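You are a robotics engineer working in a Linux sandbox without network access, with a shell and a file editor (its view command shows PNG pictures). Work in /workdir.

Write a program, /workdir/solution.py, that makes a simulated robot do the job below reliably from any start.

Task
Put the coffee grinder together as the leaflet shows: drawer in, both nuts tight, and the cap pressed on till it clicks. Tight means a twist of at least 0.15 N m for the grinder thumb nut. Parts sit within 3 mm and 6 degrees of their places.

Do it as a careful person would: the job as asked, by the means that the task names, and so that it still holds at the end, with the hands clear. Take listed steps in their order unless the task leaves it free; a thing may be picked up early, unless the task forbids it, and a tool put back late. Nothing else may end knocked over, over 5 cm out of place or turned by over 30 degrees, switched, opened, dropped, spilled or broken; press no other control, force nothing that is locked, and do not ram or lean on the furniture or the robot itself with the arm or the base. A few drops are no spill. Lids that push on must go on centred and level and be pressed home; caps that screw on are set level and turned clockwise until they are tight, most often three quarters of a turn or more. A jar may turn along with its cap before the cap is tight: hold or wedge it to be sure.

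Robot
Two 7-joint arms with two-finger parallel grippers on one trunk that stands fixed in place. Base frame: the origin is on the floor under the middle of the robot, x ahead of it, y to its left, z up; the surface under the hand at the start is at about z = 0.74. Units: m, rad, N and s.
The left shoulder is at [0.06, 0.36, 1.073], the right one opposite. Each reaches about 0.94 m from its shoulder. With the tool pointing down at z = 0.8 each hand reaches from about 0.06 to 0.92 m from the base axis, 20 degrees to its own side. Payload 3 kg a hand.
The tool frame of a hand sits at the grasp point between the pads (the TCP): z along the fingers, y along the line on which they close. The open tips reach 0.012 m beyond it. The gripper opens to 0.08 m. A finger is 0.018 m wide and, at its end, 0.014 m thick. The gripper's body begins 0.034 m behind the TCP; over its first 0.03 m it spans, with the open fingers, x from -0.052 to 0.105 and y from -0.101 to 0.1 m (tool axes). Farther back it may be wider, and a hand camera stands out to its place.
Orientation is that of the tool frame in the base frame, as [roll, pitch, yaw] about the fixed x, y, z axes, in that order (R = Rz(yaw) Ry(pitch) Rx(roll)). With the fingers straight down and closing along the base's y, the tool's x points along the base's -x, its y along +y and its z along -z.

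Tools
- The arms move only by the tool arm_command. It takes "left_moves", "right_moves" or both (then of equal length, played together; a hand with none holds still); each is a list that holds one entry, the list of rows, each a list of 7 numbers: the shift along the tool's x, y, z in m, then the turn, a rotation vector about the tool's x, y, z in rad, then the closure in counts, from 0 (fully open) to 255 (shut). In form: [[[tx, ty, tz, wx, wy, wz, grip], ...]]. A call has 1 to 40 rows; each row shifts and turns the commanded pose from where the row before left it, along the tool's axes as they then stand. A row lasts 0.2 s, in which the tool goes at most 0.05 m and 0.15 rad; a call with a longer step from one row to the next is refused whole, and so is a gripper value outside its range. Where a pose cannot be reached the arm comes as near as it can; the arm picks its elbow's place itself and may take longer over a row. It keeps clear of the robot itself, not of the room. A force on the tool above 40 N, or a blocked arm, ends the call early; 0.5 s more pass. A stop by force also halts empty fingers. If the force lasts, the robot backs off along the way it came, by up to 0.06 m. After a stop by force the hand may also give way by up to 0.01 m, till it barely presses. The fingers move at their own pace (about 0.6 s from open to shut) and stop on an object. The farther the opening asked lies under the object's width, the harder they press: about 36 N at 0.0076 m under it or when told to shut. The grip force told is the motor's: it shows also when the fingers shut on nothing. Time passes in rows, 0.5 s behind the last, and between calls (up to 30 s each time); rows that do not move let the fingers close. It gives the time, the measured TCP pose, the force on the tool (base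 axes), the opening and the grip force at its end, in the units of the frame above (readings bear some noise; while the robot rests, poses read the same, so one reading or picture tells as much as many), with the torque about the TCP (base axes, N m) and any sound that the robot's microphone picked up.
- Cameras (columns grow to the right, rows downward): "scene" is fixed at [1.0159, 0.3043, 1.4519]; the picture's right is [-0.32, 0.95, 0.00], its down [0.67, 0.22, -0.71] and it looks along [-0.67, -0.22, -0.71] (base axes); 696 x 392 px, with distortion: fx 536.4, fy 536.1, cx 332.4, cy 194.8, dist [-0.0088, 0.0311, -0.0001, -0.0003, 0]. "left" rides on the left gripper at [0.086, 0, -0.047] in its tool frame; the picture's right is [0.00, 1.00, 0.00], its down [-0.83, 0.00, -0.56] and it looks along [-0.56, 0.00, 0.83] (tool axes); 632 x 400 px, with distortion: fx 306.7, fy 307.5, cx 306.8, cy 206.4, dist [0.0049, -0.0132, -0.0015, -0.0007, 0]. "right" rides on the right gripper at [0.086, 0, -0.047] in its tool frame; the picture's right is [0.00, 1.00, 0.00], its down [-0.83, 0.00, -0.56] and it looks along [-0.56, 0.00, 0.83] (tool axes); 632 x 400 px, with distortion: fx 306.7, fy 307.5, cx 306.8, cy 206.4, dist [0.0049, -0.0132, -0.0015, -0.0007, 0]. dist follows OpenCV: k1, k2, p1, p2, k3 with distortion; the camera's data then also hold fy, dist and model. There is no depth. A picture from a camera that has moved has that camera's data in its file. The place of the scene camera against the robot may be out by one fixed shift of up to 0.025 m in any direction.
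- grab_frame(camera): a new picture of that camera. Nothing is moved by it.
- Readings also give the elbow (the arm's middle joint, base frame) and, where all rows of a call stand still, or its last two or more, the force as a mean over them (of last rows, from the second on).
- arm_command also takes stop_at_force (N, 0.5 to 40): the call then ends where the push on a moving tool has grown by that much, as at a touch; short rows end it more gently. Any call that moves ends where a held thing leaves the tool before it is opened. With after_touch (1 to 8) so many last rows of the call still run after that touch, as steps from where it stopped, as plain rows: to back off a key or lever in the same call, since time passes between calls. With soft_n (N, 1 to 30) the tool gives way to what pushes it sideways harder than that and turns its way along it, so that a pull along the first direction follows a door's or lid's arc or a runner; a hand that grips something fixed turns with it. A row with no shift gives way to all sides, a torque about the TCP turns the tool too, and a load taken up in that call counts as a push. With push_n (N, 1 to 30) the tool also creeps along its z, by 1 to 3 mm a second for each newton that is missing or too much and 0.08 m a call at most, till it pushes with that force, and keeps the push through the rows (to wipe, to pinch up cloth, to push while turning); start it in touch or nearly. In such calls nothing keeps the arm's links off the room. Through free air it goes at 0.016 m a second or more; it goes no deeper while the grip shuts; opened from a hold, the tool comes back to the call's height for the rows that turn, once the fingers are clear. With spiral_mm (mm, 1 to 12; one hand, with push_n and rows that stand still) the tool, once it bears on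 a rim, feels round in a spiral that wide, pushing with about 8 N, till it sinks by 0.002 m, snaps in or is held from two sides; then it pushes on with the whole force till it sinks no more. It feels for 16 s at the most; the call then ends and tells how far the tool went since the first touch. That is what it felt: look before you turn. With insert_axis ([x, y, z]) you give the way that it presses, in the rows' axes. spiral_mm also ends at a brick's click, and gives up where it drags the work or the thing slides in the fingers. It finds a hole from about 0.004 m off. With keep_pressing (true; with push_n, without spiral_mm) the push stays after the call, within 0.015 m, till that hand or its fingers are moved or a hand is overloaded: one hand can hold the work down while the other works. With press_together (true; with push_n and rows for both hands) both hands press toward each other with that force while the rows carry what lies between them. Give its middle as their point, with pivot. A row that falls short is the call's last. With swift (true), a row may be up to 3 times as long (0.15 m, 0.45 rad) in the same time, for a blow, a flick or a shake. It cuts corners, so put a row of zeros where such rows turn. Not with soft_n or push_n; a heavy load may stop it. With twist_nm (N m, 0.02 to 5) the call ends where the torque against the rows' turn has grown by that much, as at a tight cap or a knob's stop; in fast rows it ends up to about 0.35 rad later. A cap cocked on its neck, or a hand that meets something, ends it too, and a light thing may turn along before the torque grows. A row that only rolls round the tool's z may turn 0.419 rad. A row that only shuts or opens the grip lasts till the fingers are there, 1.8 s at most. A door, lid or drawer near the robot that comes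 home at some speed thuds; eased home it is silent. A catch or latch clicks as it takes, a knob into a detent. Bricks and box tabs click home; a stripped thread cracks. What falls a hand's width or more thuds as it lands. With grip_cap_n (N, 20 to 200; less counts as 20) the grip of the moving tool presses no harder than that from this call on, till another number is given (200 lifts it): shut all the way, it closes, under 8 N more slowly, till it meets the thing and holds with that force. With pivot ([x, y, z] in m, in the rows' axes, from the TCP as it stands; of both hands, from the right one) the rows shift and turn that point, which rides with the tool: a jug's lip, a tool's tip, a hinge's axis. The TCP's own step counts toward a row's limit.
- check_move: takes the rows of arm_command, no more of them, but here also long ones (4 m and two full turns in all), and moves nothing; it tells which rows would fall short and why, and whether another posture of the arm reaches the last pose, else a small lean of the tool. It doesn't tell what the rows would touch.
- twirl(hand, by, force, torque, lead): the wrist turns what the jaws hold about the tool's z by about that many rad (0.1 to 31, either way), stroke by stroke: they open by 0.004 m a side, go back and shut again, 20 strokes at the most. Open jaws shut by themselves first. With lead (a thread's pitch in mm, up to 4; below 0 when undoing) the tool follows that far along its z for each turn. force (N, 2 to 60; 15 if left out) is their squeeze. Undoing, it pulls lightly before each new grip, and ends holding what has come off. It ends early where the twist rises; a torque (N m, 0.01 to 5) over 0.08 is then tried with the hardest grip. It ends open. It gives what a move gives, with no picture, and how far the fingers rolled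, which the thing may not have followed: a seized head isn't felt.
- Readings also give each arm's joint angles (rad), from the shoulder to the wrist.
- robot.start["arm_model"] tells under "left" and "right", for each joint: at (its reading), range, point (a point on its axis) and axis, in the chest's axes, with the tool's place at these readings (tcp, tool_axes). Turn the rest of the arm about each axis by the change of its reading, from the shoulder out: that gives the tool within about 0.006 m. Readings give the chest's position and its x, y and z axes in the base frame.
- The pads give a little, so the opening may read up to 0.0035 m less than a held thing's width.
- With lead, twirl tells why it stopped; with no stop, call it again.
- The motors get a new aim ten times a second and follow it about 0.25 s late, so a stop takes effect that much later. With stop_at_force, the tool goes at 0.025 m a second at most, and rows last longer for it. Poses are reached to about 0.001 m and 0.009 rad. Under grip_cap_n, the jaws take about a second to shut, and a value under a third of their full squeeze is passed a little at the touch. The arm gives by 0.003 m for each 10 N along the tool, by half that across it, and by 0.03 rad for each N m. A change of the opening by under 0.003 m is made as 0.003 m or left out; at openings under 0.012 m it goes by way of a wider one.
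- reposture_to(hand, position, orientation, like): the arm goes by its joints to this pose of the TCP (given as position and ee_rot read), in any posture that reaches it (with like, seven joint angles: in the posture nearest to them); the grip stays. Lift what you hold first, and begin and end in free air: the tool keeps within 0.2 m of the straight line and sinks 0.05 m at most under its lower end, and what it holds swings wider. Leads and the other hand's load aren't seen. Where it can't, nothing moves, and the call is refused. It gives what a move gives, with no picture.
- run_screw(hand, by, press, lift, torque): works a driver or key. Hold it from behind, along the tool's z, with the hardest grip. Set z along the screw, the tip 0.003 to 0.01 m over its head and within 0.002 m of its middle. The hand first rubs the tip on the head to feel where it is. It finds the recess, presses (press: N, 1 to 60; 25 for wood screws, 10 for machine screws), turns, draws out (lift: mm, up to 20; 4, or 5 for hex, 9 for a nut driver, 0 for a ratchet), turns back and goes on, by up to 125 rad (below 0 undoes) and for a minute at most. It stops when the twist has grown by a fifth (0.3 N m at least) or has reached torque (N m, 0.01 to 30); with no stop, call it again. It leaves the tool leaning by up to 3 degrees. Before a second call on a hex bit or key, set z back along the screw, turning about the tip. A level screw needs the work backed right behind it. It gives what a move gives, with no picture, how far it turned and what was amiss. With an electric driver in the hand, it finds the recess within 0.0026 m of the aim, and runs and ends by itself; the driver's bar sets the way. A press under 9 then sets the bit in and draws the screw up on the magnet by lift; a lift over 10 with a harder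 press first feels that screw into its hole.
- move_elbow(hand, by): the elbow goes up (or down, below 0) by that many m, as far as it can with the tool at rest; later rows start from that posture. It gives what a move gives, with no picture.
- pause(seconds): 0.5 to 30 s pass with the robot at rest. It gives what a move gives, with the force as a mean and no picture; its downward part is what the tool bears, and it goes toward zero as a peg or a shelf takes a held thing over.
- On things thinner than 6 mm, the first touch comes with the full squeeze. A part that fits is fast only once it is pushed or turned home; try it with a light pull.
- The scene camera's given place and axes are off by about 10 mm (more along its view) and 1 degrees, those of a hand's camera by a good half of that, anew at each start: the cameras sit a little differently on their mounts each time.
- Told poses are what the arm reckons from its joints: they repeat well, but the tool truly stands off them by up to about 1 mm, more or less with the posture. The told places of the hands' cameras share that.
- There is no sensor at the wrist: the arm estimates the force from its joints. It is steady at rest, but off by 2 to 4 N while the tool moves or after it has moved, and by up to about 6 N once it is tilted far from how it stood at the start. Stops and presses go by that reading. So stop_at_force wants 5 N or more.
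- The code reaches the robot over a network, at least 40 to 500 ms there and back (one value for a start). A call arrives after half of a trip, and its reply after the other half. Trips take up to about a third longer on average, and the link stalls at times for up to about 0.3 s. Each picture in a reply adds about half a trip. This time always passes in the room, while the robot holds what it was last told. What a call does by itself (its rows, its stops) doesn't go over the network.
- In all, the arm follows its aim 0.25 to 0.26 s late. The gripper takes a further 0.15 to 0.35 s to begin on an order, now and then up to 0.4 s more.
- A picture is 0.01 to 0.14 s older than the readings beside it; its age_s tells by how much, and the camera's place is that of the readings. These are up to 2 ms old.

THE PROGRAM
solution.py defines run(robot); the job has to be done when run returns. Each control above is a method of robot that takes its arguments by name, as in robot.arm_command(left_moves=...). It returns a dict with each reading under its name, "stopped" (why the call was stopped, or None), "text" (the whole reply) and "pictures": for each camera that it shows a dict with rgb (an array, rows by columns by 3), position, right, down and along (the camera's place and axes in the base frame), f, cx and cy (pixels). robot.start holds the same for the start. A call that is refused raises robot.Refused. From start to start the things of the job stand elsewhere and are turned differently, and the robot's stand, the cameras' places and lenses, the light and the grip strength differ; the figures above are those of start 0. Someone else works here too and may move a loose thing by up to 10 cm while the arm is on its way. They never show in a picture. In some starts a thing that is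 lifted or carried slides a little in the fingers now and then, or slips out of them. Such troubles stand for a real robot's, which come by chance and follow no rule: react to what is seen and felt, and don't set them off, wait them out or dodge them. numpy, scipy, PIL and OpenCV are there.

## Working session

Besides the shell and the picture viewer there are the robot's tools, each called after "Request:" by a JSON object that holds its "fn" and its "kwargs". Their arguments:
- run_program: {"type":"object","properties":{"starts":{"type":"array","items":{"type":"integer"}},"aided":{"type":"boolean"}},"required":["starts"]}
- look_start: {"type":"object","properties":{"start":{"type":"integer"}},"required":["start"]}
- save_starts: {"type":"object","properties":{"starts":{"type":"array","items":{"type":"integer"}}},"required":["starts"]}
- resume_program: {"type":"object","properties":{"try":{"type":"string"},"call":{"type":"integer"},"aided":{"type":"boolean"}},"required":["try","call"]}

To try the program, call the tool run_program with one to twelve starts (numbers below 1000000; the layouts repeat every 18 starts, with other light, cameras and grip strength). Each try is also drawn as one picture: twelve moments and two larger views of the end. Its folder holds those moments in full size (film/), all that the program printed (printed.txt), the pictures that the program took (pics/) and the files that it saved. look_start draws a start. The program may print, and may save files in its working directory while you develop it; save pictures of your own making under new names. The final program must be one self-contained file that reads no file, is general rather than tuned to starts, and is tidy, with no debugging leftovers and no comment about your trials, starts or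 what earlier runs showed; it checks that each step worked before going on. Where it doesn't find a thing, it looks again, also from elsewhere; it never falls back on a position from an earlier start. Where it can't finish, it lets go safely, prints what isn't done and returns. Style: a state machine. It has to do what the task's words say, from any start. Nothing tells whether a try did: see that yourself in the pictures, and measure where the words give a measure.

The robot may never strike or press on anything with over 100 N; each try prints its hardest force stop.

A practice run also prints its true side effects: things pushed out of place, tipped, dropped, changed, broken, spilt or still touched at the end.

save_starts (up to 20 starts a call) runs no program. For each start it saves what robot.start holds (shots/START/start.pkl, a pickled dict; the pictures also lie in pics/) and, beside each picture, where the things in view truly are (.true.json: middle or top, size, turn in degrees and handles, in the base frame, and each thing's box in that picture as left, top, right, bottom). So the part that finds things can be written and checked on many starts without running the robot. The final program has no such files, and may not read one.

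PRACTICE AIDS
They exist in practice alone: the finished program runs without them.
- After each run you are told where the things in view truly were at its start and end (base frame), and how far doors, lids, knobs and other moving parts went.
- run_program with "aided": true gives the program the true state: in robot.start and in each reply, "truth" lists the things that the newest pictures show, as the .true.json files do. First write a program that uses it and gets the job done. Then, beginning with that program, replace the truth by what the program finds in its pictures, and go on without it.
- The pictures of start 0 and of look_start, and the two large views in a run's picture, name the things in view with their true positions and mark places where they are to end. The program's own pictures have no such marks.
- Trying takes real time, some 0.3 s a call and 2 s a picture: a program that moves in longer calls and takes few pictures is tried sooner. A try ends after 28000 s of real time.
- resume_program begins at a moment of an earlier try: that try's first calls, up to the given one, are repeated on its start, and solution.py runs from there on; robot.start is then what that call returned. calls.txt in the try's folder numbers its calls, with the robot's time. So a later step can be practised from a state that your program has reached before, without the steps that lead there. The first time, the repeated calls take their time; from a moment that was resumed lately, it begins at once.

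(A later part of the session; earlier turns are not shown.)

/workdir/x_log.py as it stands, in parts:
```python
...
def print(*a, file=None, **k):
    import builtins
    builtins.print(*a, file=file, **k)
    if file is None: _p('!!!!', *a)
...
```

```bash
cd /workdir; ./lg 017_start49 | cut -c1-170
```

```text
0 == survey t 0 real 0
26 == choose t 60.6 real 279
26 stay 12.725926699419823
26 == pick drawer t 60.6 real 286
26 plan left tilt 0 drop 0 cost 1.1 
28 fit drawer 0.80 [584.3 61.6 740.4 0 0 -68.4] | [0.4 -0.7 -0.2] tilt 0 dyaw 0.4
30 feel short 0.0 [-1.8 1. -1.4] gap 68.8 z 33.4
31 fit drawer 0.80 [584.5 61.9 740.4 0 0 -68.5] | [0.2 -0.9 -0.2] tilt 0 dyaw 0.5
31 miss [-0.2 0.3 -0.1]
34 == slide_in drawer t 102.9 real 365
36 held drawer 0.93 [-0.5 0.1 -0.1 0.3 0 0.] | [0.3 -0.2 -0.] tilt 0 dyaw 0.2
36 fit case 0.79 [556.7 -97.2 740.2 0 0 173.] | [-0.4 0.2 -0.7] tilt 0 dyaw 0.0
38 feel short -0.1 [-0.7 0.8 -2.7] gap 54.0 z 43.5
39 held drawer 0.91 [0 0.1 -0.1 0.1 0 0.] | [-0.3 0 0.3] tilt 1 dyaw -0.2
40 feel short -0.8 [-0.9 1.1 -2.5] gap 54.0 z 45.2
41 feel short 1.1 [-1.6 1.2 -1.9] gap 54.0 z 44.5
43 == push_drawer drawer t 121.7 real 432
43 push [1.2 inf 1.6 0.2 0.1]
45 feel short -0.4 [-1.2 0.4 -1.9] gap 0.0 z 32.0
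46 feel short -0.1 [-1.3 1.3 -0.4] gap 0.0 z 31.6
47 feel short 1.1 [-2.1 4. -1.7] gap 0.0 z 31.6
49 == check drawer t 136.1 real 467
50 fit case 0.63 [556.5 -100.3 740.4 0 0 173.5] | [-0.3 1.3 -0.9] tilt 0 dyaw -0.5
50 fit drawer 0.96 [563.7 -43.9 750.6 0 -0.1 173.] | [-0.4 0 -0.3] tilt 0 dyaw -0.0
50 CHECK drawer False [-0.7 -0.8 0.1 0 0 -0.4]
50 == choose drawer t 136.1 real 469
50 == pick ring t 136.1 real 470
50 plan left tilt 0 drop 0 cost 0.4 
52 fit ring 0.70 [717.1 70.3 740.2 0 0 -12.5] | [-0.1 -0.3 -0.3] tilt 0
54 feel short -0.1 [-1.2 -0.2 -0.2] gap 54.0 z 25.8
55 fit ring 0.68 [716.9 70.5 740.8 0 0 -6.6] | [0 -0.5 -0.8] tilt 0
55 miss [0.9 -0.5 -0.3]
58 == insert ring t 148.7 real 499
60 held ring 0.84 [0.1 0.2 -0.1 0 0.2 0.] | [-0.4 -0.2 -0.7] tilt 0
60 fit case 0.74 [556.7 -98.5 740.4 0 0 173.] | [-0.5 -0.5 -0.9] tilt 0 dyaw 0.0
61 feel short 0.9 [-0.7 0.6 -2.2] gap 39.2 z 102.9
62 held ring 0.71 [0 0 0 0 0.1 0.] | [0.1 0.1 -0.1] tilt 0
62 fit case 0.79 [556.3 -98.5 740.5 0 0 173.1] | [-0.1 -0.5 -1.] tilt 0 dyaw -0.1
63 feel short 0.2 [-0.6 1.2 -2.6] gap 39.2 z 99.0
64 feel short 0.0 [-1.1 0.9 -1.9] gap 39.2 z 91.5
64 entered 66.17727024137976
65 feel short 0.4 [-1.7 0.9 -1.4] gap 39.2 z 85.7
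67 feel short -0.4 [-2.1 1.9 -2.4] gap 46.4 z 116.2
67 == check ring t 165.8 real 552
68 fit case 0.72 [556.5 -98.4 740.7 0.1 0 173.] | [-0.3 -0.5 -1.2] tilt 0 dyaw -0.0
68 fit ring 0.80 [556.8 -98.8 800.2 0.7 -0.4 171.5] | [-0.9 -0.1 -0.3] tilt 0
68 CHECK ring False [-0.3 0.3 -0.4 -0.2 -0.4 -1.5]
68 == choose ring t 165.8 real 554
68 == pick spindle t 165.8 real 555
68 plan left tilt 30 drop 0 cost 0.6 
70 fit spindle 0.83 [716. -152.5 746. 0 0 2.4] | [1. -0.5 -0.] tilt 0
72 feel short -0.7 [-0.4 2.4 -2.2] gap 21.2 z 90.8
73 fit spindle 0.84 [716. -152.5 746. 0 0 4.5] | [1. -0.5 -0.] tilt 0
73 miss [0.2 -0.1 -0.3]
76 == insert spindle t 181.0 real 590
78 held spindle 0.65 [-0.1 0.5 0 0 0 -0.] | [-0.2 0.1 0.1] tilt 0
78 fit case 0.76 [556.3 -98.9 740.6 0 0 173.] | [-0.1 -0.1 -1.1] tilt 0 dyaw 0.0
78 fit ring 0.96 [556.3 -99.2 800.6 0 0 173.] | [-0.3 0.2 -0.6] tilt 0
79 feel short 0.6 [1.4 1.3 -1.3] gap 7.2 z 175.1
80 held spindle 0.69 [0.2 0 0 0 -0.2 0.] | [-0.4 0.4 0.5] tilt 0
80 fit case 0.77 [556.5 -98.9 740.5 0 0 172.9] | [-0.3 -0.1 -1.] tilt 0 dyaw 0.1
80 fit ring 0.72 [556.6 -99.1 800.5 0 0 172.9] | [-0.5 0.1 -0.5] tilt 0
81 feel short -0.2 [0.5 0.4 -1.7] gap 7.2 z 171.4
82 feel short -0.3 [0.4 0.6 -1.6] gap 7.2 z 163.6
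82 entered 78.09360839358537
83 feel short 0.4 [1.2 1.3 -0.9] gap 7.2 z 145.9
85 feel short 0.0 [0 3.7 -0.9] gap 20.4 z 176.2
85 == check spindle t 198.8 real 656
86 fit case 0.80 [556.5 -99.3 740.4 0 0 173.] | [-0.2 0.3 -0.9] tilt 0 dyaw 0.0
86 fit spindle 0.81 [556.8 -99.5 800.2 0.2 -0.3 173.] | [0.1 0.7 -0.2] tilt 0
86 CHECK spindle False [-0.4 0.2 -0.3 -0.2 -0.1 -0.]
86 == choose spindle t 198.8 real 658
86 == pick hopper t 198.8 real 658
86 plan left tilt 42 drop 8 cost 4.1 
88 fit hopper 0.87 [745.7 -33.8 740.1 0 0 -0.1] | [1.3 -0.2 -0.1] tilt 0
90 feel short -0.5 [-1.7 2.4 -2.] gap 80.0 z 39.7
91 fit hopper 0.81 [745.8 -33.9 740.1 0 0 -9.] | [1.2 -0.1 -0.1] tilt 0
91 miss [0 0 -0.4]
94 == insert hopper t 212.4 real 692
96 held hopper 0.94 [-0.1 0.1 0.5 0 -0.4 0.] | [0.4 0.6 -0.6] tilt 0
96 fit case 0.68 [556. -98.9 740.4 0 0 173.1] | [0.3 -0.1 -0.9] tilt 0 dyaw -0.1
96 fit ring 0.91 [555.9 -99.1 800.4 -0.2 -0.1 173.1] | [1.2 0.1 -0.4] tilt 0
97 feel short -0.9 [0.1 3. -1.8] gap 72.4 z 127.7
98 held hopper 0.89 [-0.1 0 0.1 0 0.1 -0.] | [0.6 -0.2 -0.8] tilt 1
98 fit case 0.77 [555.9 -98.9 740.5 0 0 173.] | [0.3 -0.1 -1.] tilt 0 dyaw 0.0
98 fit ring 0.71 [556.1 -99. 800.4 -0.4 -0.2 173.] | [1. 0 -0.4] tilt 0
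99 feel short 0.2 [0.5 2.7 -2.1] gap 72.4 z 125.1
100 feel short 0.3 [0.4 3.1 -1.7] gap 72.4 z 119.9
100 entered 80.29389409783705
101 feel short 0.3 [0.5 3. -1.8] gap 72.4 z 119.9
103 feel short 0.0 [-1.8 3.6 -2.2] gap 80.0 z 150.0
103 == check hopper t 229.0 real 746
104 fit case 0.71 [556.1 -99. 740.5 0 0 172.9] | [0.2 0 -1.] tilt 0 dyaw 0.1
104 fit hopper 0.90 [556.4 -99. 812.5 1.6 0.6 173.] | [0.3 -0.1 -0.5] tilt 0
104 CHECK hopper False [-0.3 0 0 0.5 -1. 0.]
104 == choose hopper t 229.0 real 748
104 == pick bridge t 229.0 real 750
104 plan left tilt 18 drop 8 cost 2.3 
106 fit bridge 0.88 [365.3 -113.8 752.4 0 0 21.8] | [-0.3 -1.2 -0.4] tilt 0 dyaw -179.8
108 feel short 0.0 [-1.2 1. 0.5] gap 33.6 z 27.1
109 fit bridge 0.90 [365. -113.7 752.5 0 0 21.7] | [0 -1.3 -0.5] tilt 0 dyaw -179.7
109 miss [-0.2 -0.4 0.3]
112 == insert bridge t 245.9 real 787
114 held bridge 0.80 [-0.2 0.1 0.1 0 -0.1 0.] | [-0.4 -0.4 -0.8] tilt 0 dyaw 179.8
114 fit case 0.77 [556.5 -98.4 740.4 0 0 172.9] | [-0.3 -0.6 -0.9] tilt 0 dyaw 0.1
114 fit spindle 0.00 [556.6 -98.4 800.4 0 0 172.9] | [0.4 -0.6 -0.4] tilt 0
115 feel short -0.2 [-0.6 -0.1 -2.] gap 19.6 z 183.6
116 held bridge 0.87 [0 0 0 0 0 -0.] | [-0.1 -0.4 -0.3] tilt 0 dyaw -179.7
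116 fit case 0.76 [556.7 -98.2 740.4 0 0 173.] | [-0.4 -0.8 -0.9] tilt 0 dyaw 0.0
117 feel short 0.2 [-0.1 -0.1 -1.6] gap 19.6 z 180.4
118 feel short -0.2 [-0.5 0.5 -2.3] gap 19.6 z 172.7
118 entered 157.71152374023356
119 feel short -0.6 [-1.6 1.2 -0.8] gap 19.6 z 150.1
120 held bridge 0.88 [0 0 -0.1 0 0 0.] | [0.2 -1.1 -0.9] tilt 0 dyaw 179.8
120 fit case 0.68 [556.5 -98. 740.4 0 0 172.9] | [-0.3 -1. -0.9] tilt 0 dyaw 0.1
121 feel short 1.0 [-2.6 0.7 -0.9] gap 19.6 z 148.1
122 feel short -1.1 [-3.4 0.7 -1.7] gap 19.6 z 139.5
122 entered 124.44360054713577
123 feel short 0.2 [-2.6 0.6 -1.9] gap 19.6 z 135.3
125 feel short -0.2 [-1.7 1.1 -0.9] gap 26.4 z 165.7
125 == check bridge t 266.6 real 868
126 fit case 0.71 [556.5 -98. 740.4 0 0 173.] | [-0.3 -1.1 -0.9] tilt 0 dyaw 0.0
126 fit bridge 0.72 [556.3 -98.5 853.1 0 -0.6 172.8] | [0.8 -1.5 -1.2] tilt 0 dyaw 0.1
126 CHECK bridge False [0.2 0.6 0.8 -0.4 0 -0.1]
126 == choose bridge t 266.6 real 870
126 == pick nut 1 t 266.6 real 870
126 plan left tilt 0 drop 0 cost 0.4 
128 fit nut 1 0.83 [437.1 -9.5 740.1 0 0 0.3] | [-0.1 0.5 -0.1] tilt 0
130 feel short -0.4 [-0.6 1.5 -0.8] gap 36.8 z 15.4
131 fit nut 1 0.86 [436.9 -9.6 740.3 0 0 -1.2] | [0.1 0.6 -0.3] tilt 0
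131 miss [0.4 0.3 -0.7]
134 == insert nut 1 t 279.0 real 903
136 held nut 1 0.91 [0.2 0.2 0 0 0 -0.] | [-0.8 0.4 -0.7] tilt 0
136 fit case 0.73 [556.2 -98.2 740.4 0 0 172.9] | [0 -0.7 -0.9] tilt 0 dyaw 0.1
137 feel short 0.5 [-0.8 0.2 -1.] gap 23.2 z 152.0
138 held nut 1 0.85 [-0.1 0 0 0 0 0.] | [-0.5 0.1 -0.6] tilt 0
138 fit case 0.81 [556.5 -98.4 740.4 0 0 172.9] | [-0.3 -0.6 -0.9] tilt 0 dyaw 0.1
139 feel short -0.4 [-1.4 0.6 -1.4] gap 23.2 z 147.8
140 feel short 1.4 [-2.1 1. 0.9] gap 23.2 z 141.7
140 entered 126.00666602319355
141 == run_down nut 1 t 291.2 real 953
144 stroke [605.9 -106.1 882.2] [0.5 -0.2 -1.3] [11. -5. -15.] 18.8
147 stroke [605. -104.4 881.6] [-5.4 2.9 0.3] [16. -33. 7.] 19.0
150 stroke [605.9 -104.9 879.9] [-1. -1. -3.6] [12. -19. 1.] 18.2
153 stroke [605.7 -104.8 880.] [-0.4 0.9 -2.] [16. -3. -20.] 18.0
156 stroke [605.6 -104.7 878.7] [-0.6 -0.3 0.] [27. 2. 4.] 17.9
159 stroke [605.6 -104.1 876.7] [-4.6 1.6 -1.2] [4. -18. -8.] 17.3
162 stroke [606.2 -105. 877.2] [-1.7 1. -0.8] [7. -14. -25.] 17.4
165 stroke [605.9 -104.9 877.1] [-0.9 -0.7 0.3] [21. -4. -6.] 18.1
165 == tighten nut 1 t 365.5 real 1293
169 fit case 0.67 [555.9 -98.2 740.4 0 0 172.4] | [0.3 0.2 -0.9] tilt 0 dyaw 0.6
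169 twist 0.1 0.5 [605.5 -105.2 876.5] [-1.8 0.5 -0.4] 39.2
171 fit case 0.78 [556. -98.4 740.4 0 0 172.4] | [0.2 0.4 -0.9] tilt 0 dyaw 0.6
171 twist 0.31 0.5 [605.7 -105.1 876.5] [-1.4 0.8 0.] 39.1
173 fit case 0.79 [555.9 -98.3 740.3 0 0 172.4] | [0.3 0.3 -0.8] tilt 0 dyaw 0.6
173 twist 0.33 0.5 [606.4 -104.9 876.7] [-2.1 1. -0.5] 38.9
175 fit case 0.81 [555.6 -98.1 740.3 0 0 172.2] | [0.7 0 -0.8] tilt 0 dyaw -0.2
175 twist 0.25 0.7 [606. -104.9 876.7] [1.6 -1.6 -1.4] 39.0
177 fit case 0.84 [555.4 -98.1 740.3 0 0 172.] | [0.9 0.1 -0.8] tilt 0 dyaw -0.0
177 twist 0.2 0.9 [605.5 -104.6 876.9] [-3.2 -0.4 -1.1] 39.3
179 fit case 0.82 [555.3 -97.4 740.3 0 0 172.1] | [1. -0.6 -0.8] tilt 0 dyaw -0.1
179 twist 0.07 0.8 [606. -104.8 876.9] [-2.1 0.1 0.3] 39.1
181 feel short 0.4 [-1.4 0.6 -0.7] gap 36.8 z 166.6
181 == check nut 1 t 384.5 real 1424
182 fit case 0.88 [555.5 -97.8 740.3 0 0 172.1] | [0.8 -0.2 -0.8] tilt 0 dyaw -0.1
182 fit nut 1 0.82 [605.1 -104.6 860.4 -0.6 -0.3 172.1] | [1. -0.4 -0.4] tilt 0
182 CHECK nut 1 True [-0.1 -0.1 0.1 -0.2 0.4 0.]
182 == choose nut 1 t 384.5 real 1426
182 == pick nut 2 t 384.5 real 1427
182 plan left tilt 0 drop 0 cost 0.4 
184 fit nut 2 0.77 [373.3 -20 740.1 0 0 11.4] | [-0.3 0 -0.1] tilt 0
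186 feel short 0.0 [-1.1 0.5 -1.7] gap 36.8 z 16.0
187 fit nut 2 0.73 [373.1 -20.3 740.4 0 0 9.9] | [-0.1 0.3 -0.4] tilt 0
187 miss [0.1 -0.1 -0.2]
190 == insert nut 2 t 398.3 real 1461
192 held nut 2 0.80 [0.2 0.2 0 0 -0.1 -0.] | [-0.8 0.4 -0.] tilt 0
192 fit case 0.78 [556.3 -97.4 740.3 0 0 172.] | [0 -0.6 -0.8] tilt 0 dyaw -0.0
193 feel short -0.5 [-1.8 0.7 -1.1] gap 23.2 z 151.7
194 held nut 2 0.85 [0 0 0 0 0 0.] | [-0.3 -0.1 -0.7] tilt 0
194 fit case 0.81 [556.2 -97.4 740.3 0 0 172.1] | [0.1 -0.6 -0.8] tilt 0 dyaw -0.1
195 feel short -0.4 [-2.6 0.6 -1.3] gap 23.2 z 148.5
196 feel short 1.3 STOP [-2. 0.7 -1.3] gap 23.2 z 142.3
196 entered 126.13012625998488
197 == run_down nut 2 t 410.2 real 1514
200 stroke [506.6 -90.7 881.2] [-1.1 0.8 -0.1] [13. 7. 5.] 18.7
203 stroke [506. -89.7 880.6] [-2.5 2.6 -2.3] [24. -1. -11.] 18.7
206 stroke [506.2 -89.9 879.5] [-1.8 0.3 0.3] [22. -21. -4.] 18.0
209 stroke [505.5 -89.3 879.4] [-5.1 2.5 -0.8] [8. -7. 8.] 18.1
212 stroke [506. -90.3 877.9] [-1.2 0.2 -3.2] [34. -23. -5.] 18.0
215 stroke [505.6 -90.2 878.1] [-4.3 2. 0.] [32. 4. -8.] 17.0
218 stroke [505.6 -90.2 877.5] [-5.8 3. 0.] [17. -5. -13.] 18.1
221 stroke [505.6 -90.6 876.] [-3. 3.4 0.1] [14. 12. -22.] 18.1
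221 == tighten nut 2 t 483.7 real 1884
225 fit case 0.69 [555.4 -97.6 740.3 0 0 171.9] | [-0.2 -0.4 -0.8] tilt 0 dyaw 0.1
225 twist 0.12 0.2 [506.5 -91. 875.7] [-1.8 1.1 1.5] 39.0
227 fit case 0.72 [555.2 -97.5 740.2 0 0 172.] | [0.1 -0.5 -0.7] tilt 0 dyaw -0.0
227 twist 0.21 0.1 [506.7 -91. 875.7] [0.3 0.8 -0.7] 38.7
229 fit case 0.77 [555.7 -97.6 740.3 0 0 172.] | [-0.4 -0.5 -0.8] tilt 0 dyaw 0.0
229 twist 0.18 0.1 [506.5 -91.2 875.7] [-2. -1.1 -1.3] 39.0
231 fit case 0.76 [555.7 -97.6 740.3 0 0 171.9] | [-0.4 -0.4 -0.8] tilt 0 dyaw 0.1
231 twist 0.25 0.1 [506.6 -91.2 875.7] [-1. 0 -1.] 39.0
233 fit case 0.82 [555.7 -97.8 740.3 0 0 171.9] | [-0.4 -0.2 -0.8] tilt 0 dyaw 0.1
233 twist 0.33 0.2 [506.7 -91.3 875.7] [-0.4 -0.1 -1.8] 39.3
235 fit case 0.84 [555.6 -97.9 740.4 0 0 171.9] | [-0.3 -0.1 -0.9] tilt 0 dyaw 0.1
235 twist 0.08 0.2 [506.6 -91.4 875.7] [-1.2 0.8 -1.9] 39.4
237 fit case 0.79 [555.6 -97.8 740.4 0 0 171.9] | [-0.4 -0.2 -0.9] tilt 0 dyaw 0.1
237 twist 0.36 0.2 [506.6 -91.7 875.9] [-1.3 1. -1.2] 39.3
239 feel short -0.1 [-1.1 1.1 -1.2] gap 36.8 z 166.0
239 == check nut 2 t 506.5 real 2028
240 fit case 0.84 [555.5 -97.9 740.3 0 0 171.8] | [-0.3 -0.1 -0.8] tilt 0 dyaw 0.2
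240 fit nut 2 0.82 [506. -90.8 860.5 -0.3 -0.1 171.8] | [0 -0.2 -0.5] tilt 0
240 CHECK nut 2 True [0.1 0 0.2 -0.1 0.2 -0.]
240 == choose nut 2 t 506.5 real 2029
240 == pick spacer t 506.5 real 2030
240 plan left tilt 0 drop 0 cost 1.2 
242 fit spacer 0.93 [320.3 -188. 740.1 0 0 0.2] | [-0.3 0 -0.1] tilt 0
244 feel short 0.4 [-1.8 0.2 -1.3] gap 31.6 z 18.6
245 fit spacer 0.92 [320.2 -188. 740.4 0 0 -2.8] | [-0.2 0 -0.4] tilt 0
245 miss [-0.5 -0.1 0.2]
248 == insert spacer t 519.0 real 2062
250 held spacer 0.95 [0.1 0.2 0.1 0 0 0.] | [0 0.4 -0.8] tilt 0
250 fit case 0.79 [555.2 -98.1 740.2 0 0 171.7] | [0.1 0 -0.7] tilt 0 dyaw 0.3
250 fit spindle 0.80 [555.7 -98.7 800.2 -0.1 -0.4 171.7] | [0.3 -0.1 -0.2] tilt 0
251 feel short -0.2 [-1.3 0.9 -0.7] gap 16.8 z 187.4
252 held spacer 0.98 [-0.1 0 0 0 0 0.] | [0.2 -0.3 -0.1] tilt 0
252 fit case 0.77 [555.3 -98.1 740.2 0 0 171.8] | [0 0.1 -0.7] tilt 0 dyaw 0.2
253 feel short -0.8 [-1.7 1.2 -0.3] gap 16.8 z 183.2
254 feel short 0.7 [-1.2 1.9 -0.8] gap 16.8 z 176.4
254 entered 157.96248408664104
255 feel short 0.3 [-0.8 1.1 0.8] gap 16.8 z 138.7
257 feel short 0.1 [-1.1 1.1 -2.4] gap 24.0 z 167.9
257 == check spacer t 535.5 real 2137
258 fit case 0.77 [555.1 -98.1 740.2 0 0 171.7] | [0.2 0.1 -0.7] tilt 0 dyaw 0.3
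258 fit spacer 0.77 [555.5 -98.4 861.4 0.8 -0.1 171.6] | [0.5 -0.6 -1.4] tilt 0
258 CHECK spacer False [-0.4 0.2 1.2 -0.1 -0.5 -0.1]
258 == choose spacer t 535.5 real 2139
258 == pick crank t 535.5 real 2140
258 plan left tilt 0 drop 0 cost 1.4 
260 fit crank 0.82 [417.4 91.7 740.9 0 0 -152.4] | [0.4 -0.5 -0.9] tilt 0 dyaw -0.6
262 feel short 0.0 [-1.2 0.7 -0.6] gap 32.8 z 19.1
263 fit crank 0.86 [417.4 91.7 741. 0 0 -152.4] | [0.4 -0.5 -1.] tilt 0 dyaw -0.6
263 miss [0.1 0.5 0.6]
266 == insert crank t 548.9 real 2186
268 held crank 0.79 [-0.3 -0.1 0 0.1 0 0.] | [-0.2 -1.1 -0.8] tilt 0 dyaw 0.2
268 fit case 0.78 [555.2 -98. 740.2 0 0 171.8] | [0 0 -0.7] tilt 0 dyaw 0.2
268 fit spindle 0.82 [555.7 -98.7 800.2 0 -0.4 171.8] | [0.3 -0.1 -0.2] tilt 0
269 feel short -0.0 [-0.9 0.4 -1.4] gap 18.0 z 187.4
270 held crank 0.81 [0 0 0 0 0 0.] | [0 -0.6 -1.1] tilt 0 dyaw 0.1
270 fit case 0.76 [555.3 -98.1 740.1 0 0 171.7] | [0 0.1 -0.6] tilt 0 dyaw 0.3
271 feel short -0.1 [-0.6 0.7 -2.4] gap 18.0 z 183.8
272 feel short -0.1 [-1.2 0.9 -2.2] gap 18.0 z 176.2
272 entered 157.89152013202667
273 feel short 0.7 [-0.2 0.9 -0.1] gap 18.0 z 159.0
275 feel short 0.0 [-1.4 1.4 -0.7] gap 25.2 z 189.0
275 == check crank t 564.2 real 2267
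276 fit case 0.75 [555.4 -98. 740.1 0 0 171.7] | [-0.1 0 -0.6] tilt 0 dyaw 0.3
276 fit crank 0.75 [554.8 -98. 881.7 -6.6 0.3 171.7] | [0.2 -0.4 -1.8] tilt 5 dyaw 0.1
276 CHECK crank False [-1.5 0.1 1.5 -0.1 0 0.2]
276 == choose crank t 564.2 real 2270
276 == pick cap t 564.2 real 2270
276 plan left tilt 0 drop 0 cost 1.2 
278 fit cap 0.91 [489.5 74.8 740.1 0 0 -28.1] | [-0.6 0.2 -0.1] tilt 0
280 feel short 0.4 [-1.1 0.5 0.] gap 32.0 z 13.7
281 fit cap 0.90 [489.7 74.7 740.1 0 0 -26.7] | [-0.8 0.3 -0.1] tilt 0
281 miss [-0.4 -0.5 -0.2]
284 == insert cap t 575.8 real 2311
286 held cap 0.36 [0.3 0.2 0.1 0 0 0.] | [-0.3 1.2 0.4] tilt 1
286 fit case 0.78 [555. -98.1 740.1 0 0 171.7] | [0.3 0 -0.6] tilt 0 dyaw 0.3
286 fit crank 0.79 [554.2 -99.4 880.2 -5.8 0.7 171.] | [0.6 0.4 -0.7] tilt 5 dyaw 0.9
287 feel short 0.3 [-2.8 1.1 -0.6] gap 16.8 z 183.6
288 held cap 0.42 [0 0 0 0 0 0.] | [0 1.1 0.5] tilt 1
288 fit case 0.75 [555.1 -98.1 740.1 0 0 171.7] | [0.1 0 -0.6] tilt 0 dyaw 0.3
288 fit crank 0.80 [554.2 -99.5 880.3 -5. 0.7 170.6] | [0.4 0.3 -1.1] tilt 5 dyaw 1.3
289 feel short 0.1 [-2. 1.2 -0.4] gap 16.8 z 179.7
290 feel short -0.1 [-2. 0.4 -0.7] gap 16.8 z 172.1
290 entered 158.1537521497749
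291 text: heard: snap
291 feel short 20.2 STOP [-3.3 2. 1.9] gap 16.0 z 168.3
291 pressed True snap
294 feel short -0.1 [-2. 0.9 -1.2] gap 24.0 z 197.4
294 == check cap t 594.9 real 2461
295 fit case 0.75 [555.3 -98. 740.1 0 0 171.8] | [0 0 -0.6] tilt 0 dyaw 0.2
295 fit cap 0.79 [553.7 -97.5 898.5 2.5 0.3 171.7] | [0.1 -2.5 -1.5] tilt 2
295 CHECK cap True [-1.4 -0.2 1.4 0.3 -1.6 -0.]
295 == finish cap t 594.9 real 2463
296 END real 2480
```

View /workdir/runs/017_start49/film.png

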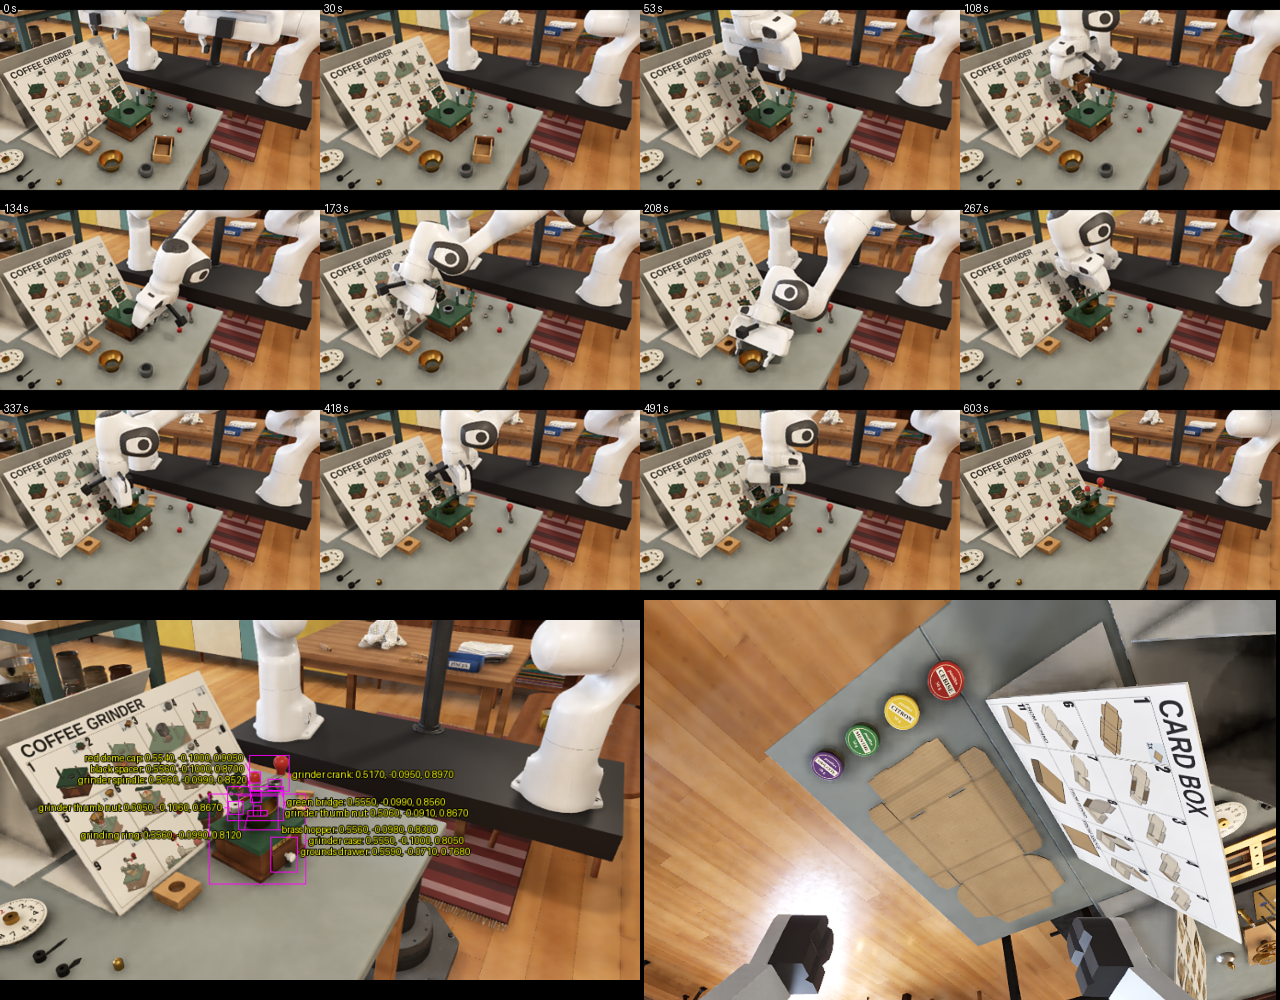

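```bash
cd /workdir && cat > fin.py <<'P'
import pickle,sys,numpy as np
np.set_printoptions(precision=1,suppress=True)
for r in sys.argv[1:]:
    C=[c for c in pickle.load(open(f'runs/{r}/calls.pkl','rb')) if c and c[2].get('truth')]
    T=C[-1][2]['truth']; T=T['things'] if isinstance(T,dict) else T
    c=[t for t in T if t['name']=='grinder case'][0]; y=np.radians(c['yaw']); R=np.array([[np.cos(y),np.sin(y),0],[-np.sin(y),np.cos(y),0],[0,0,1]])
    print(r)
    for t in T:
        p=R@(np.array(t['centre'])-c['centre'])*1e3+[0,2,65.5]
        if abs(p[0])<60 and abs(p[1])<60: print('  ',t['name'],p,'tilt',t.get('tilt'),'dyaw',(t['yaw']-c['yaw']+180)%360-180, {k:v for k,v in t.items() if k not in('name','centre','tilt','yaw','box','boxes')} if '51' in r else '')
P
python3 fin.py 015_start0 017_start49 017_start51
```

```text
015_start0
   grinder case [ 0.   2.  65.5] tilt 0 dyaw 0.0 
   grounds drawer [  0.8 -28.1  28.5] tilt 0 dyaw 1.0 
   grinding ring [-0.4 -0.2 72.5] tilt 0 dyaw 132.0 
   grinder spindle [  1.2   1.3 113.5] tilt 3 dyaw -5.0 
   brass hopper [-0.4 -0.2 90.5] tilt 0 dyaw 126.0 
   green bridge [  0.3   1.  116.5] tilt 0 dyaw -180.0 
   black spacer [  1.2   1.3 130.5] tilt 2 dyaw -84.0 
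   grinder crank [ 40.8   1.9 156.5] tilt 5 dyaw 0.0 
   grinder thumb nut [-49.7   0.4 127.5] tilt 0 dyaw -113.0 
   grinder thumb nut [ 50.6   0.7 127.5] tilt 0 dyaw 169.0 
   red dome cap [  3.2   1.9 165.5] tilt 3 dyaw -7.0 
017_start49
   grinder case [ 0.   2.  65.5] tilt 0 dyaw 0.0 
   grounds drawer [  0.1 -27.3  28.5] tilt 0 dyaw 0.0 
   grinding ring [-0.9  0.9 72.5] tilt 0 dyaw -47.0 
   grinder spindle [ -0.9   0.9 112.5] tilt 2 dyaw 96.0 
   brass hopper [-0.7 -0.1 90.5] tilt 0 dyaw -52.0 
   green bridge [  0.1   1.  116.5] tilt 0 dyaw 0.0 
   black spacer [ -1.    1.9 130.5] tilt 2 dyaw -129.0 
   grinder crank [ 38.3   2.3 157.5] tilt 4 dyaw 0.0 
   grinder thumb nut [ 49.8  -0.1 127.5] tilt 0 dyaw -9.0 
   grinder thumb nut [-50.3   1.  127.5] tilt 0 dyaw 83.0 
   red dome cap [  1.    2.1 165.5] tilt 2 dyaw -103.0 
017_start51
   grinder case [ 0.   2.  65.5] tilt 0 dyaw 0.0 {'size': [0.128, 0.124, 0.131], 'foot_top_z': [0.74, 0.871]}
   grounds drawer [ -0.2 -28.4  28.5] tilt 0 dyaw 0.0 {'size': [0.066, 0.108, 0.036], 'foot_top_z': [0.75, 0.786]}
   grinding ring [-0.9 -0.7 72.5] tilt 0 dyaw -80.0 {'size': [0.04, 0.04, 0.024], 'foot_top_z': [0.8, 0.824]}
   grinder spindle [  0.9   0.2 113.5] tilt 3 dyaw -173.0 {'size': [0.026, 0.026, 0.104], 'foot_top_z': [0.8, 0.905]}
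   brass hopper [ 0.  -0.2 90.5] tilt 0 dyaw 176.0 {'size': [0.074, 0.072, 0.036], 'foot_top_z': [0.812, 0.848]}
   green bridge [  0.9   0.2 116.5] tilt 0 dyaw -180.0 {'size': [0.124, 0.02, 0.008], 'foot_top_z': [0.852, 0.86]}
   black spacer [  2.3  -0.2 131.5] tilt 5 dyaw 83.0 {'size': [0.018, 0.017, 0.02], 'foot_top_z': [0.86, 0.881]}
   grinder crank [ 40.2   2.3 156.5] tilt 6 dyaw 4.0 {'size': [0.093, 0.027, 0.038], 'foot_top_z': [0.872, 0.919]}
   grinder thumb nut [-49.6   0.3 127.5] tilt 0 dyaw -158.0 {'size': [0.024, 0.024, 0.014], 'foot_top_z': [0.86, 0.874]}
   grinder thumb nut [ 49.7  -0.8 127.5] tilt 0 dyaw -126.0 {'size': [0.024, 0.024, 0.014], 'foot_top_z': [0.86, 0.874]}
   red dome cap [  4.5  -0.2 165.5] tilt 3 dyaw 28.0 {'size': [0.018, 0.018, 0.016], 'foot_top_z': [0.896, 0.914]}
```

```bash
cd /workdir && ./lg 017_start50 | cut -c1-190 | head -60
```

```text
0 == survey t 0 real 0
26 == choose t 61.9 real 287
26 stay inf
26 == pick case t 61.9 real 325
26 plan left tilt 0 drop 0 cost 0.1 [722. 104. 740 0 0 121.8]
28 fit case 0.80 [499.4 -59.8 739.8 0 0 -178.2] | [-0.5 0.8 -0.3] tilt 0 dyaw 0.2
30 feel short 0.5 [-1.1 -0.6 0.3] gap 54.0 z 74.8
31 fit case 0.76 [499.5 -59.7 740.1 0 0.1 -178.2] | [-0.5 0.7 -0.6] tilt 0 dyaw 0.2
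31 miss [0.3 -0.3 0.6]
34 == set_down case t 104.8 real 409
37 held case 0.38 [-0.1 0.3 -0.1 0 0.4 -0.1] | [-0.5 -0.3 -3.1] tilt 3 dyaw -0.3
38 feel short 1.4 [0.4 0.3 -5.5] gap 39.6 z 80.5
39 feel short 1.1 STOP [-0.4 0.8 -7.3] gap 39.3 z 76.6
42 fit case 0.79 [723. 104.8 740.2 0 0 121.4] | [-0.3 -0.8 -0.7] tilt 0 dyaw -0.4
42 == choose case t 123.2 real 467
42 == pick drawer t 123.2 real 468
42 plan left tilt 0 drop 0 cost 1.3 
44 fit drawer 0.39 [512.5 181.2 740.4 0 0 103.1] | [-4. 3. -0.2] tilt 0 dyaw -0.1
46 feel short 0.6 [0.2 1.8 1.1] gap 69.3 z 33.7
47 fit drawer 0.79 [511. 184.8 739.9 0 0 103.] | [-2.5 -0.7 0.2] tilt 0 dyaw -0.0
47 miss [0 0.5 0.4]
50 == slide_in drawer t 137.8 real 501
52 held drawer 0.81 [-0.3 0.3 -0.2 0.5 0 0.1] | [-1.4 -0.6 -0.5] tilt 0 dyaw -0.2
52 fit case 0.71 [723.5 104.9 740.2 0 0 121.4] | [-0.8 -0.9 -0.7] tilt 0 dyaw -0.4
54 feel short 0.3 [0.5 1.2 0.4] gap 54.6 z 45.8
55 held drawer 0.81 [0 0 0 0.1 0 0.] | [-0.8 -0.8 -0.4] tilt 1 dyaw 0.4
56 feel short 0.5 [0.8 -1.1 1.3] gap 54.6 z 45.9
57 feel short 0.7 [-0.5 1.4 2.] gap 54.6 z 44.7
59 == push_drawer drawer t 154.5 real 555
59 push [inf inf inf inf inf]
61 feel short 5.6 [0 1. 0.7] gap 0.0 z 37.8
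61 !!!! drawer: the fingers met something before the drawer
61 == recover drawer t 160.0 real 567
62 feel short 1.7 [-0.7 -0.1 1.4] gap 0.0 z 86.1
66 fit case 0.61 [723.2 104.1 739.6 0 0 121.3] | [-0.5 -0.1 -0.1] tilt 0 dyaw -0.3
66 == check drawer t 173.8 real 598
67 fit case 0.58 [723.2 103.8 739.6 0 0 121.2] | [-0.5 0.3 -0.1] tilt 0 dyaw -0.2
67 fit drawer 0.27 [771.1 132.8 749.6 0 0 121.2] | [35.2 22.3 -0.4] tilt 4 dyaw 0.8
71 fit case 0.65 [723.1 104.5 739.6 0 0 121.4] | [-0.4 -0.4 -0.1] tilt 0 dyaw -0.4
71 fit drawer 0.14 [784. 141.5 749.5 -0.1 0 121.4] | [22.3 13.7 -0.3] tilt 4 dyaw 0.6
71 !!!! drawer: the drawer is not at its seat
71 == recover drawer t 189.3 real 626
72 feel short 0.4 [-0.2 -0.5 -0.8] gap 0.0 z 289.4
72 == survey drawer t 193.3 real 632
95 == choose drawer t 250.6 real 801
95 !!!! drawer: the drawer was not found
95 == recover t 250.6 real 801
96 feel short -0.6 [-1.3 1.3 -1.] gap 80.1 z 360.2
96 == survey t 284.2 real 855
119 == choose t 342.6 real 1029
119 !!!! drawer: the drawer was not found
119 == recover t 342.6 real 1029
120 feel short -0.7 [-0.6 0 1.7] gap 79.5 z 360.2
120 == survey t 376.2 real 1086
143 == choose t 431.0 real 1246
143 !!!! drawer: the drawer was not found
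143 == recover t 431.0 real 1246
144 feel short -1.0 [0 2. -0.9] gap 80.1 z 361.2
144 == survey t 464.6 real 1306
162 !!!! drawer: the arm did not get to where it was sent
```

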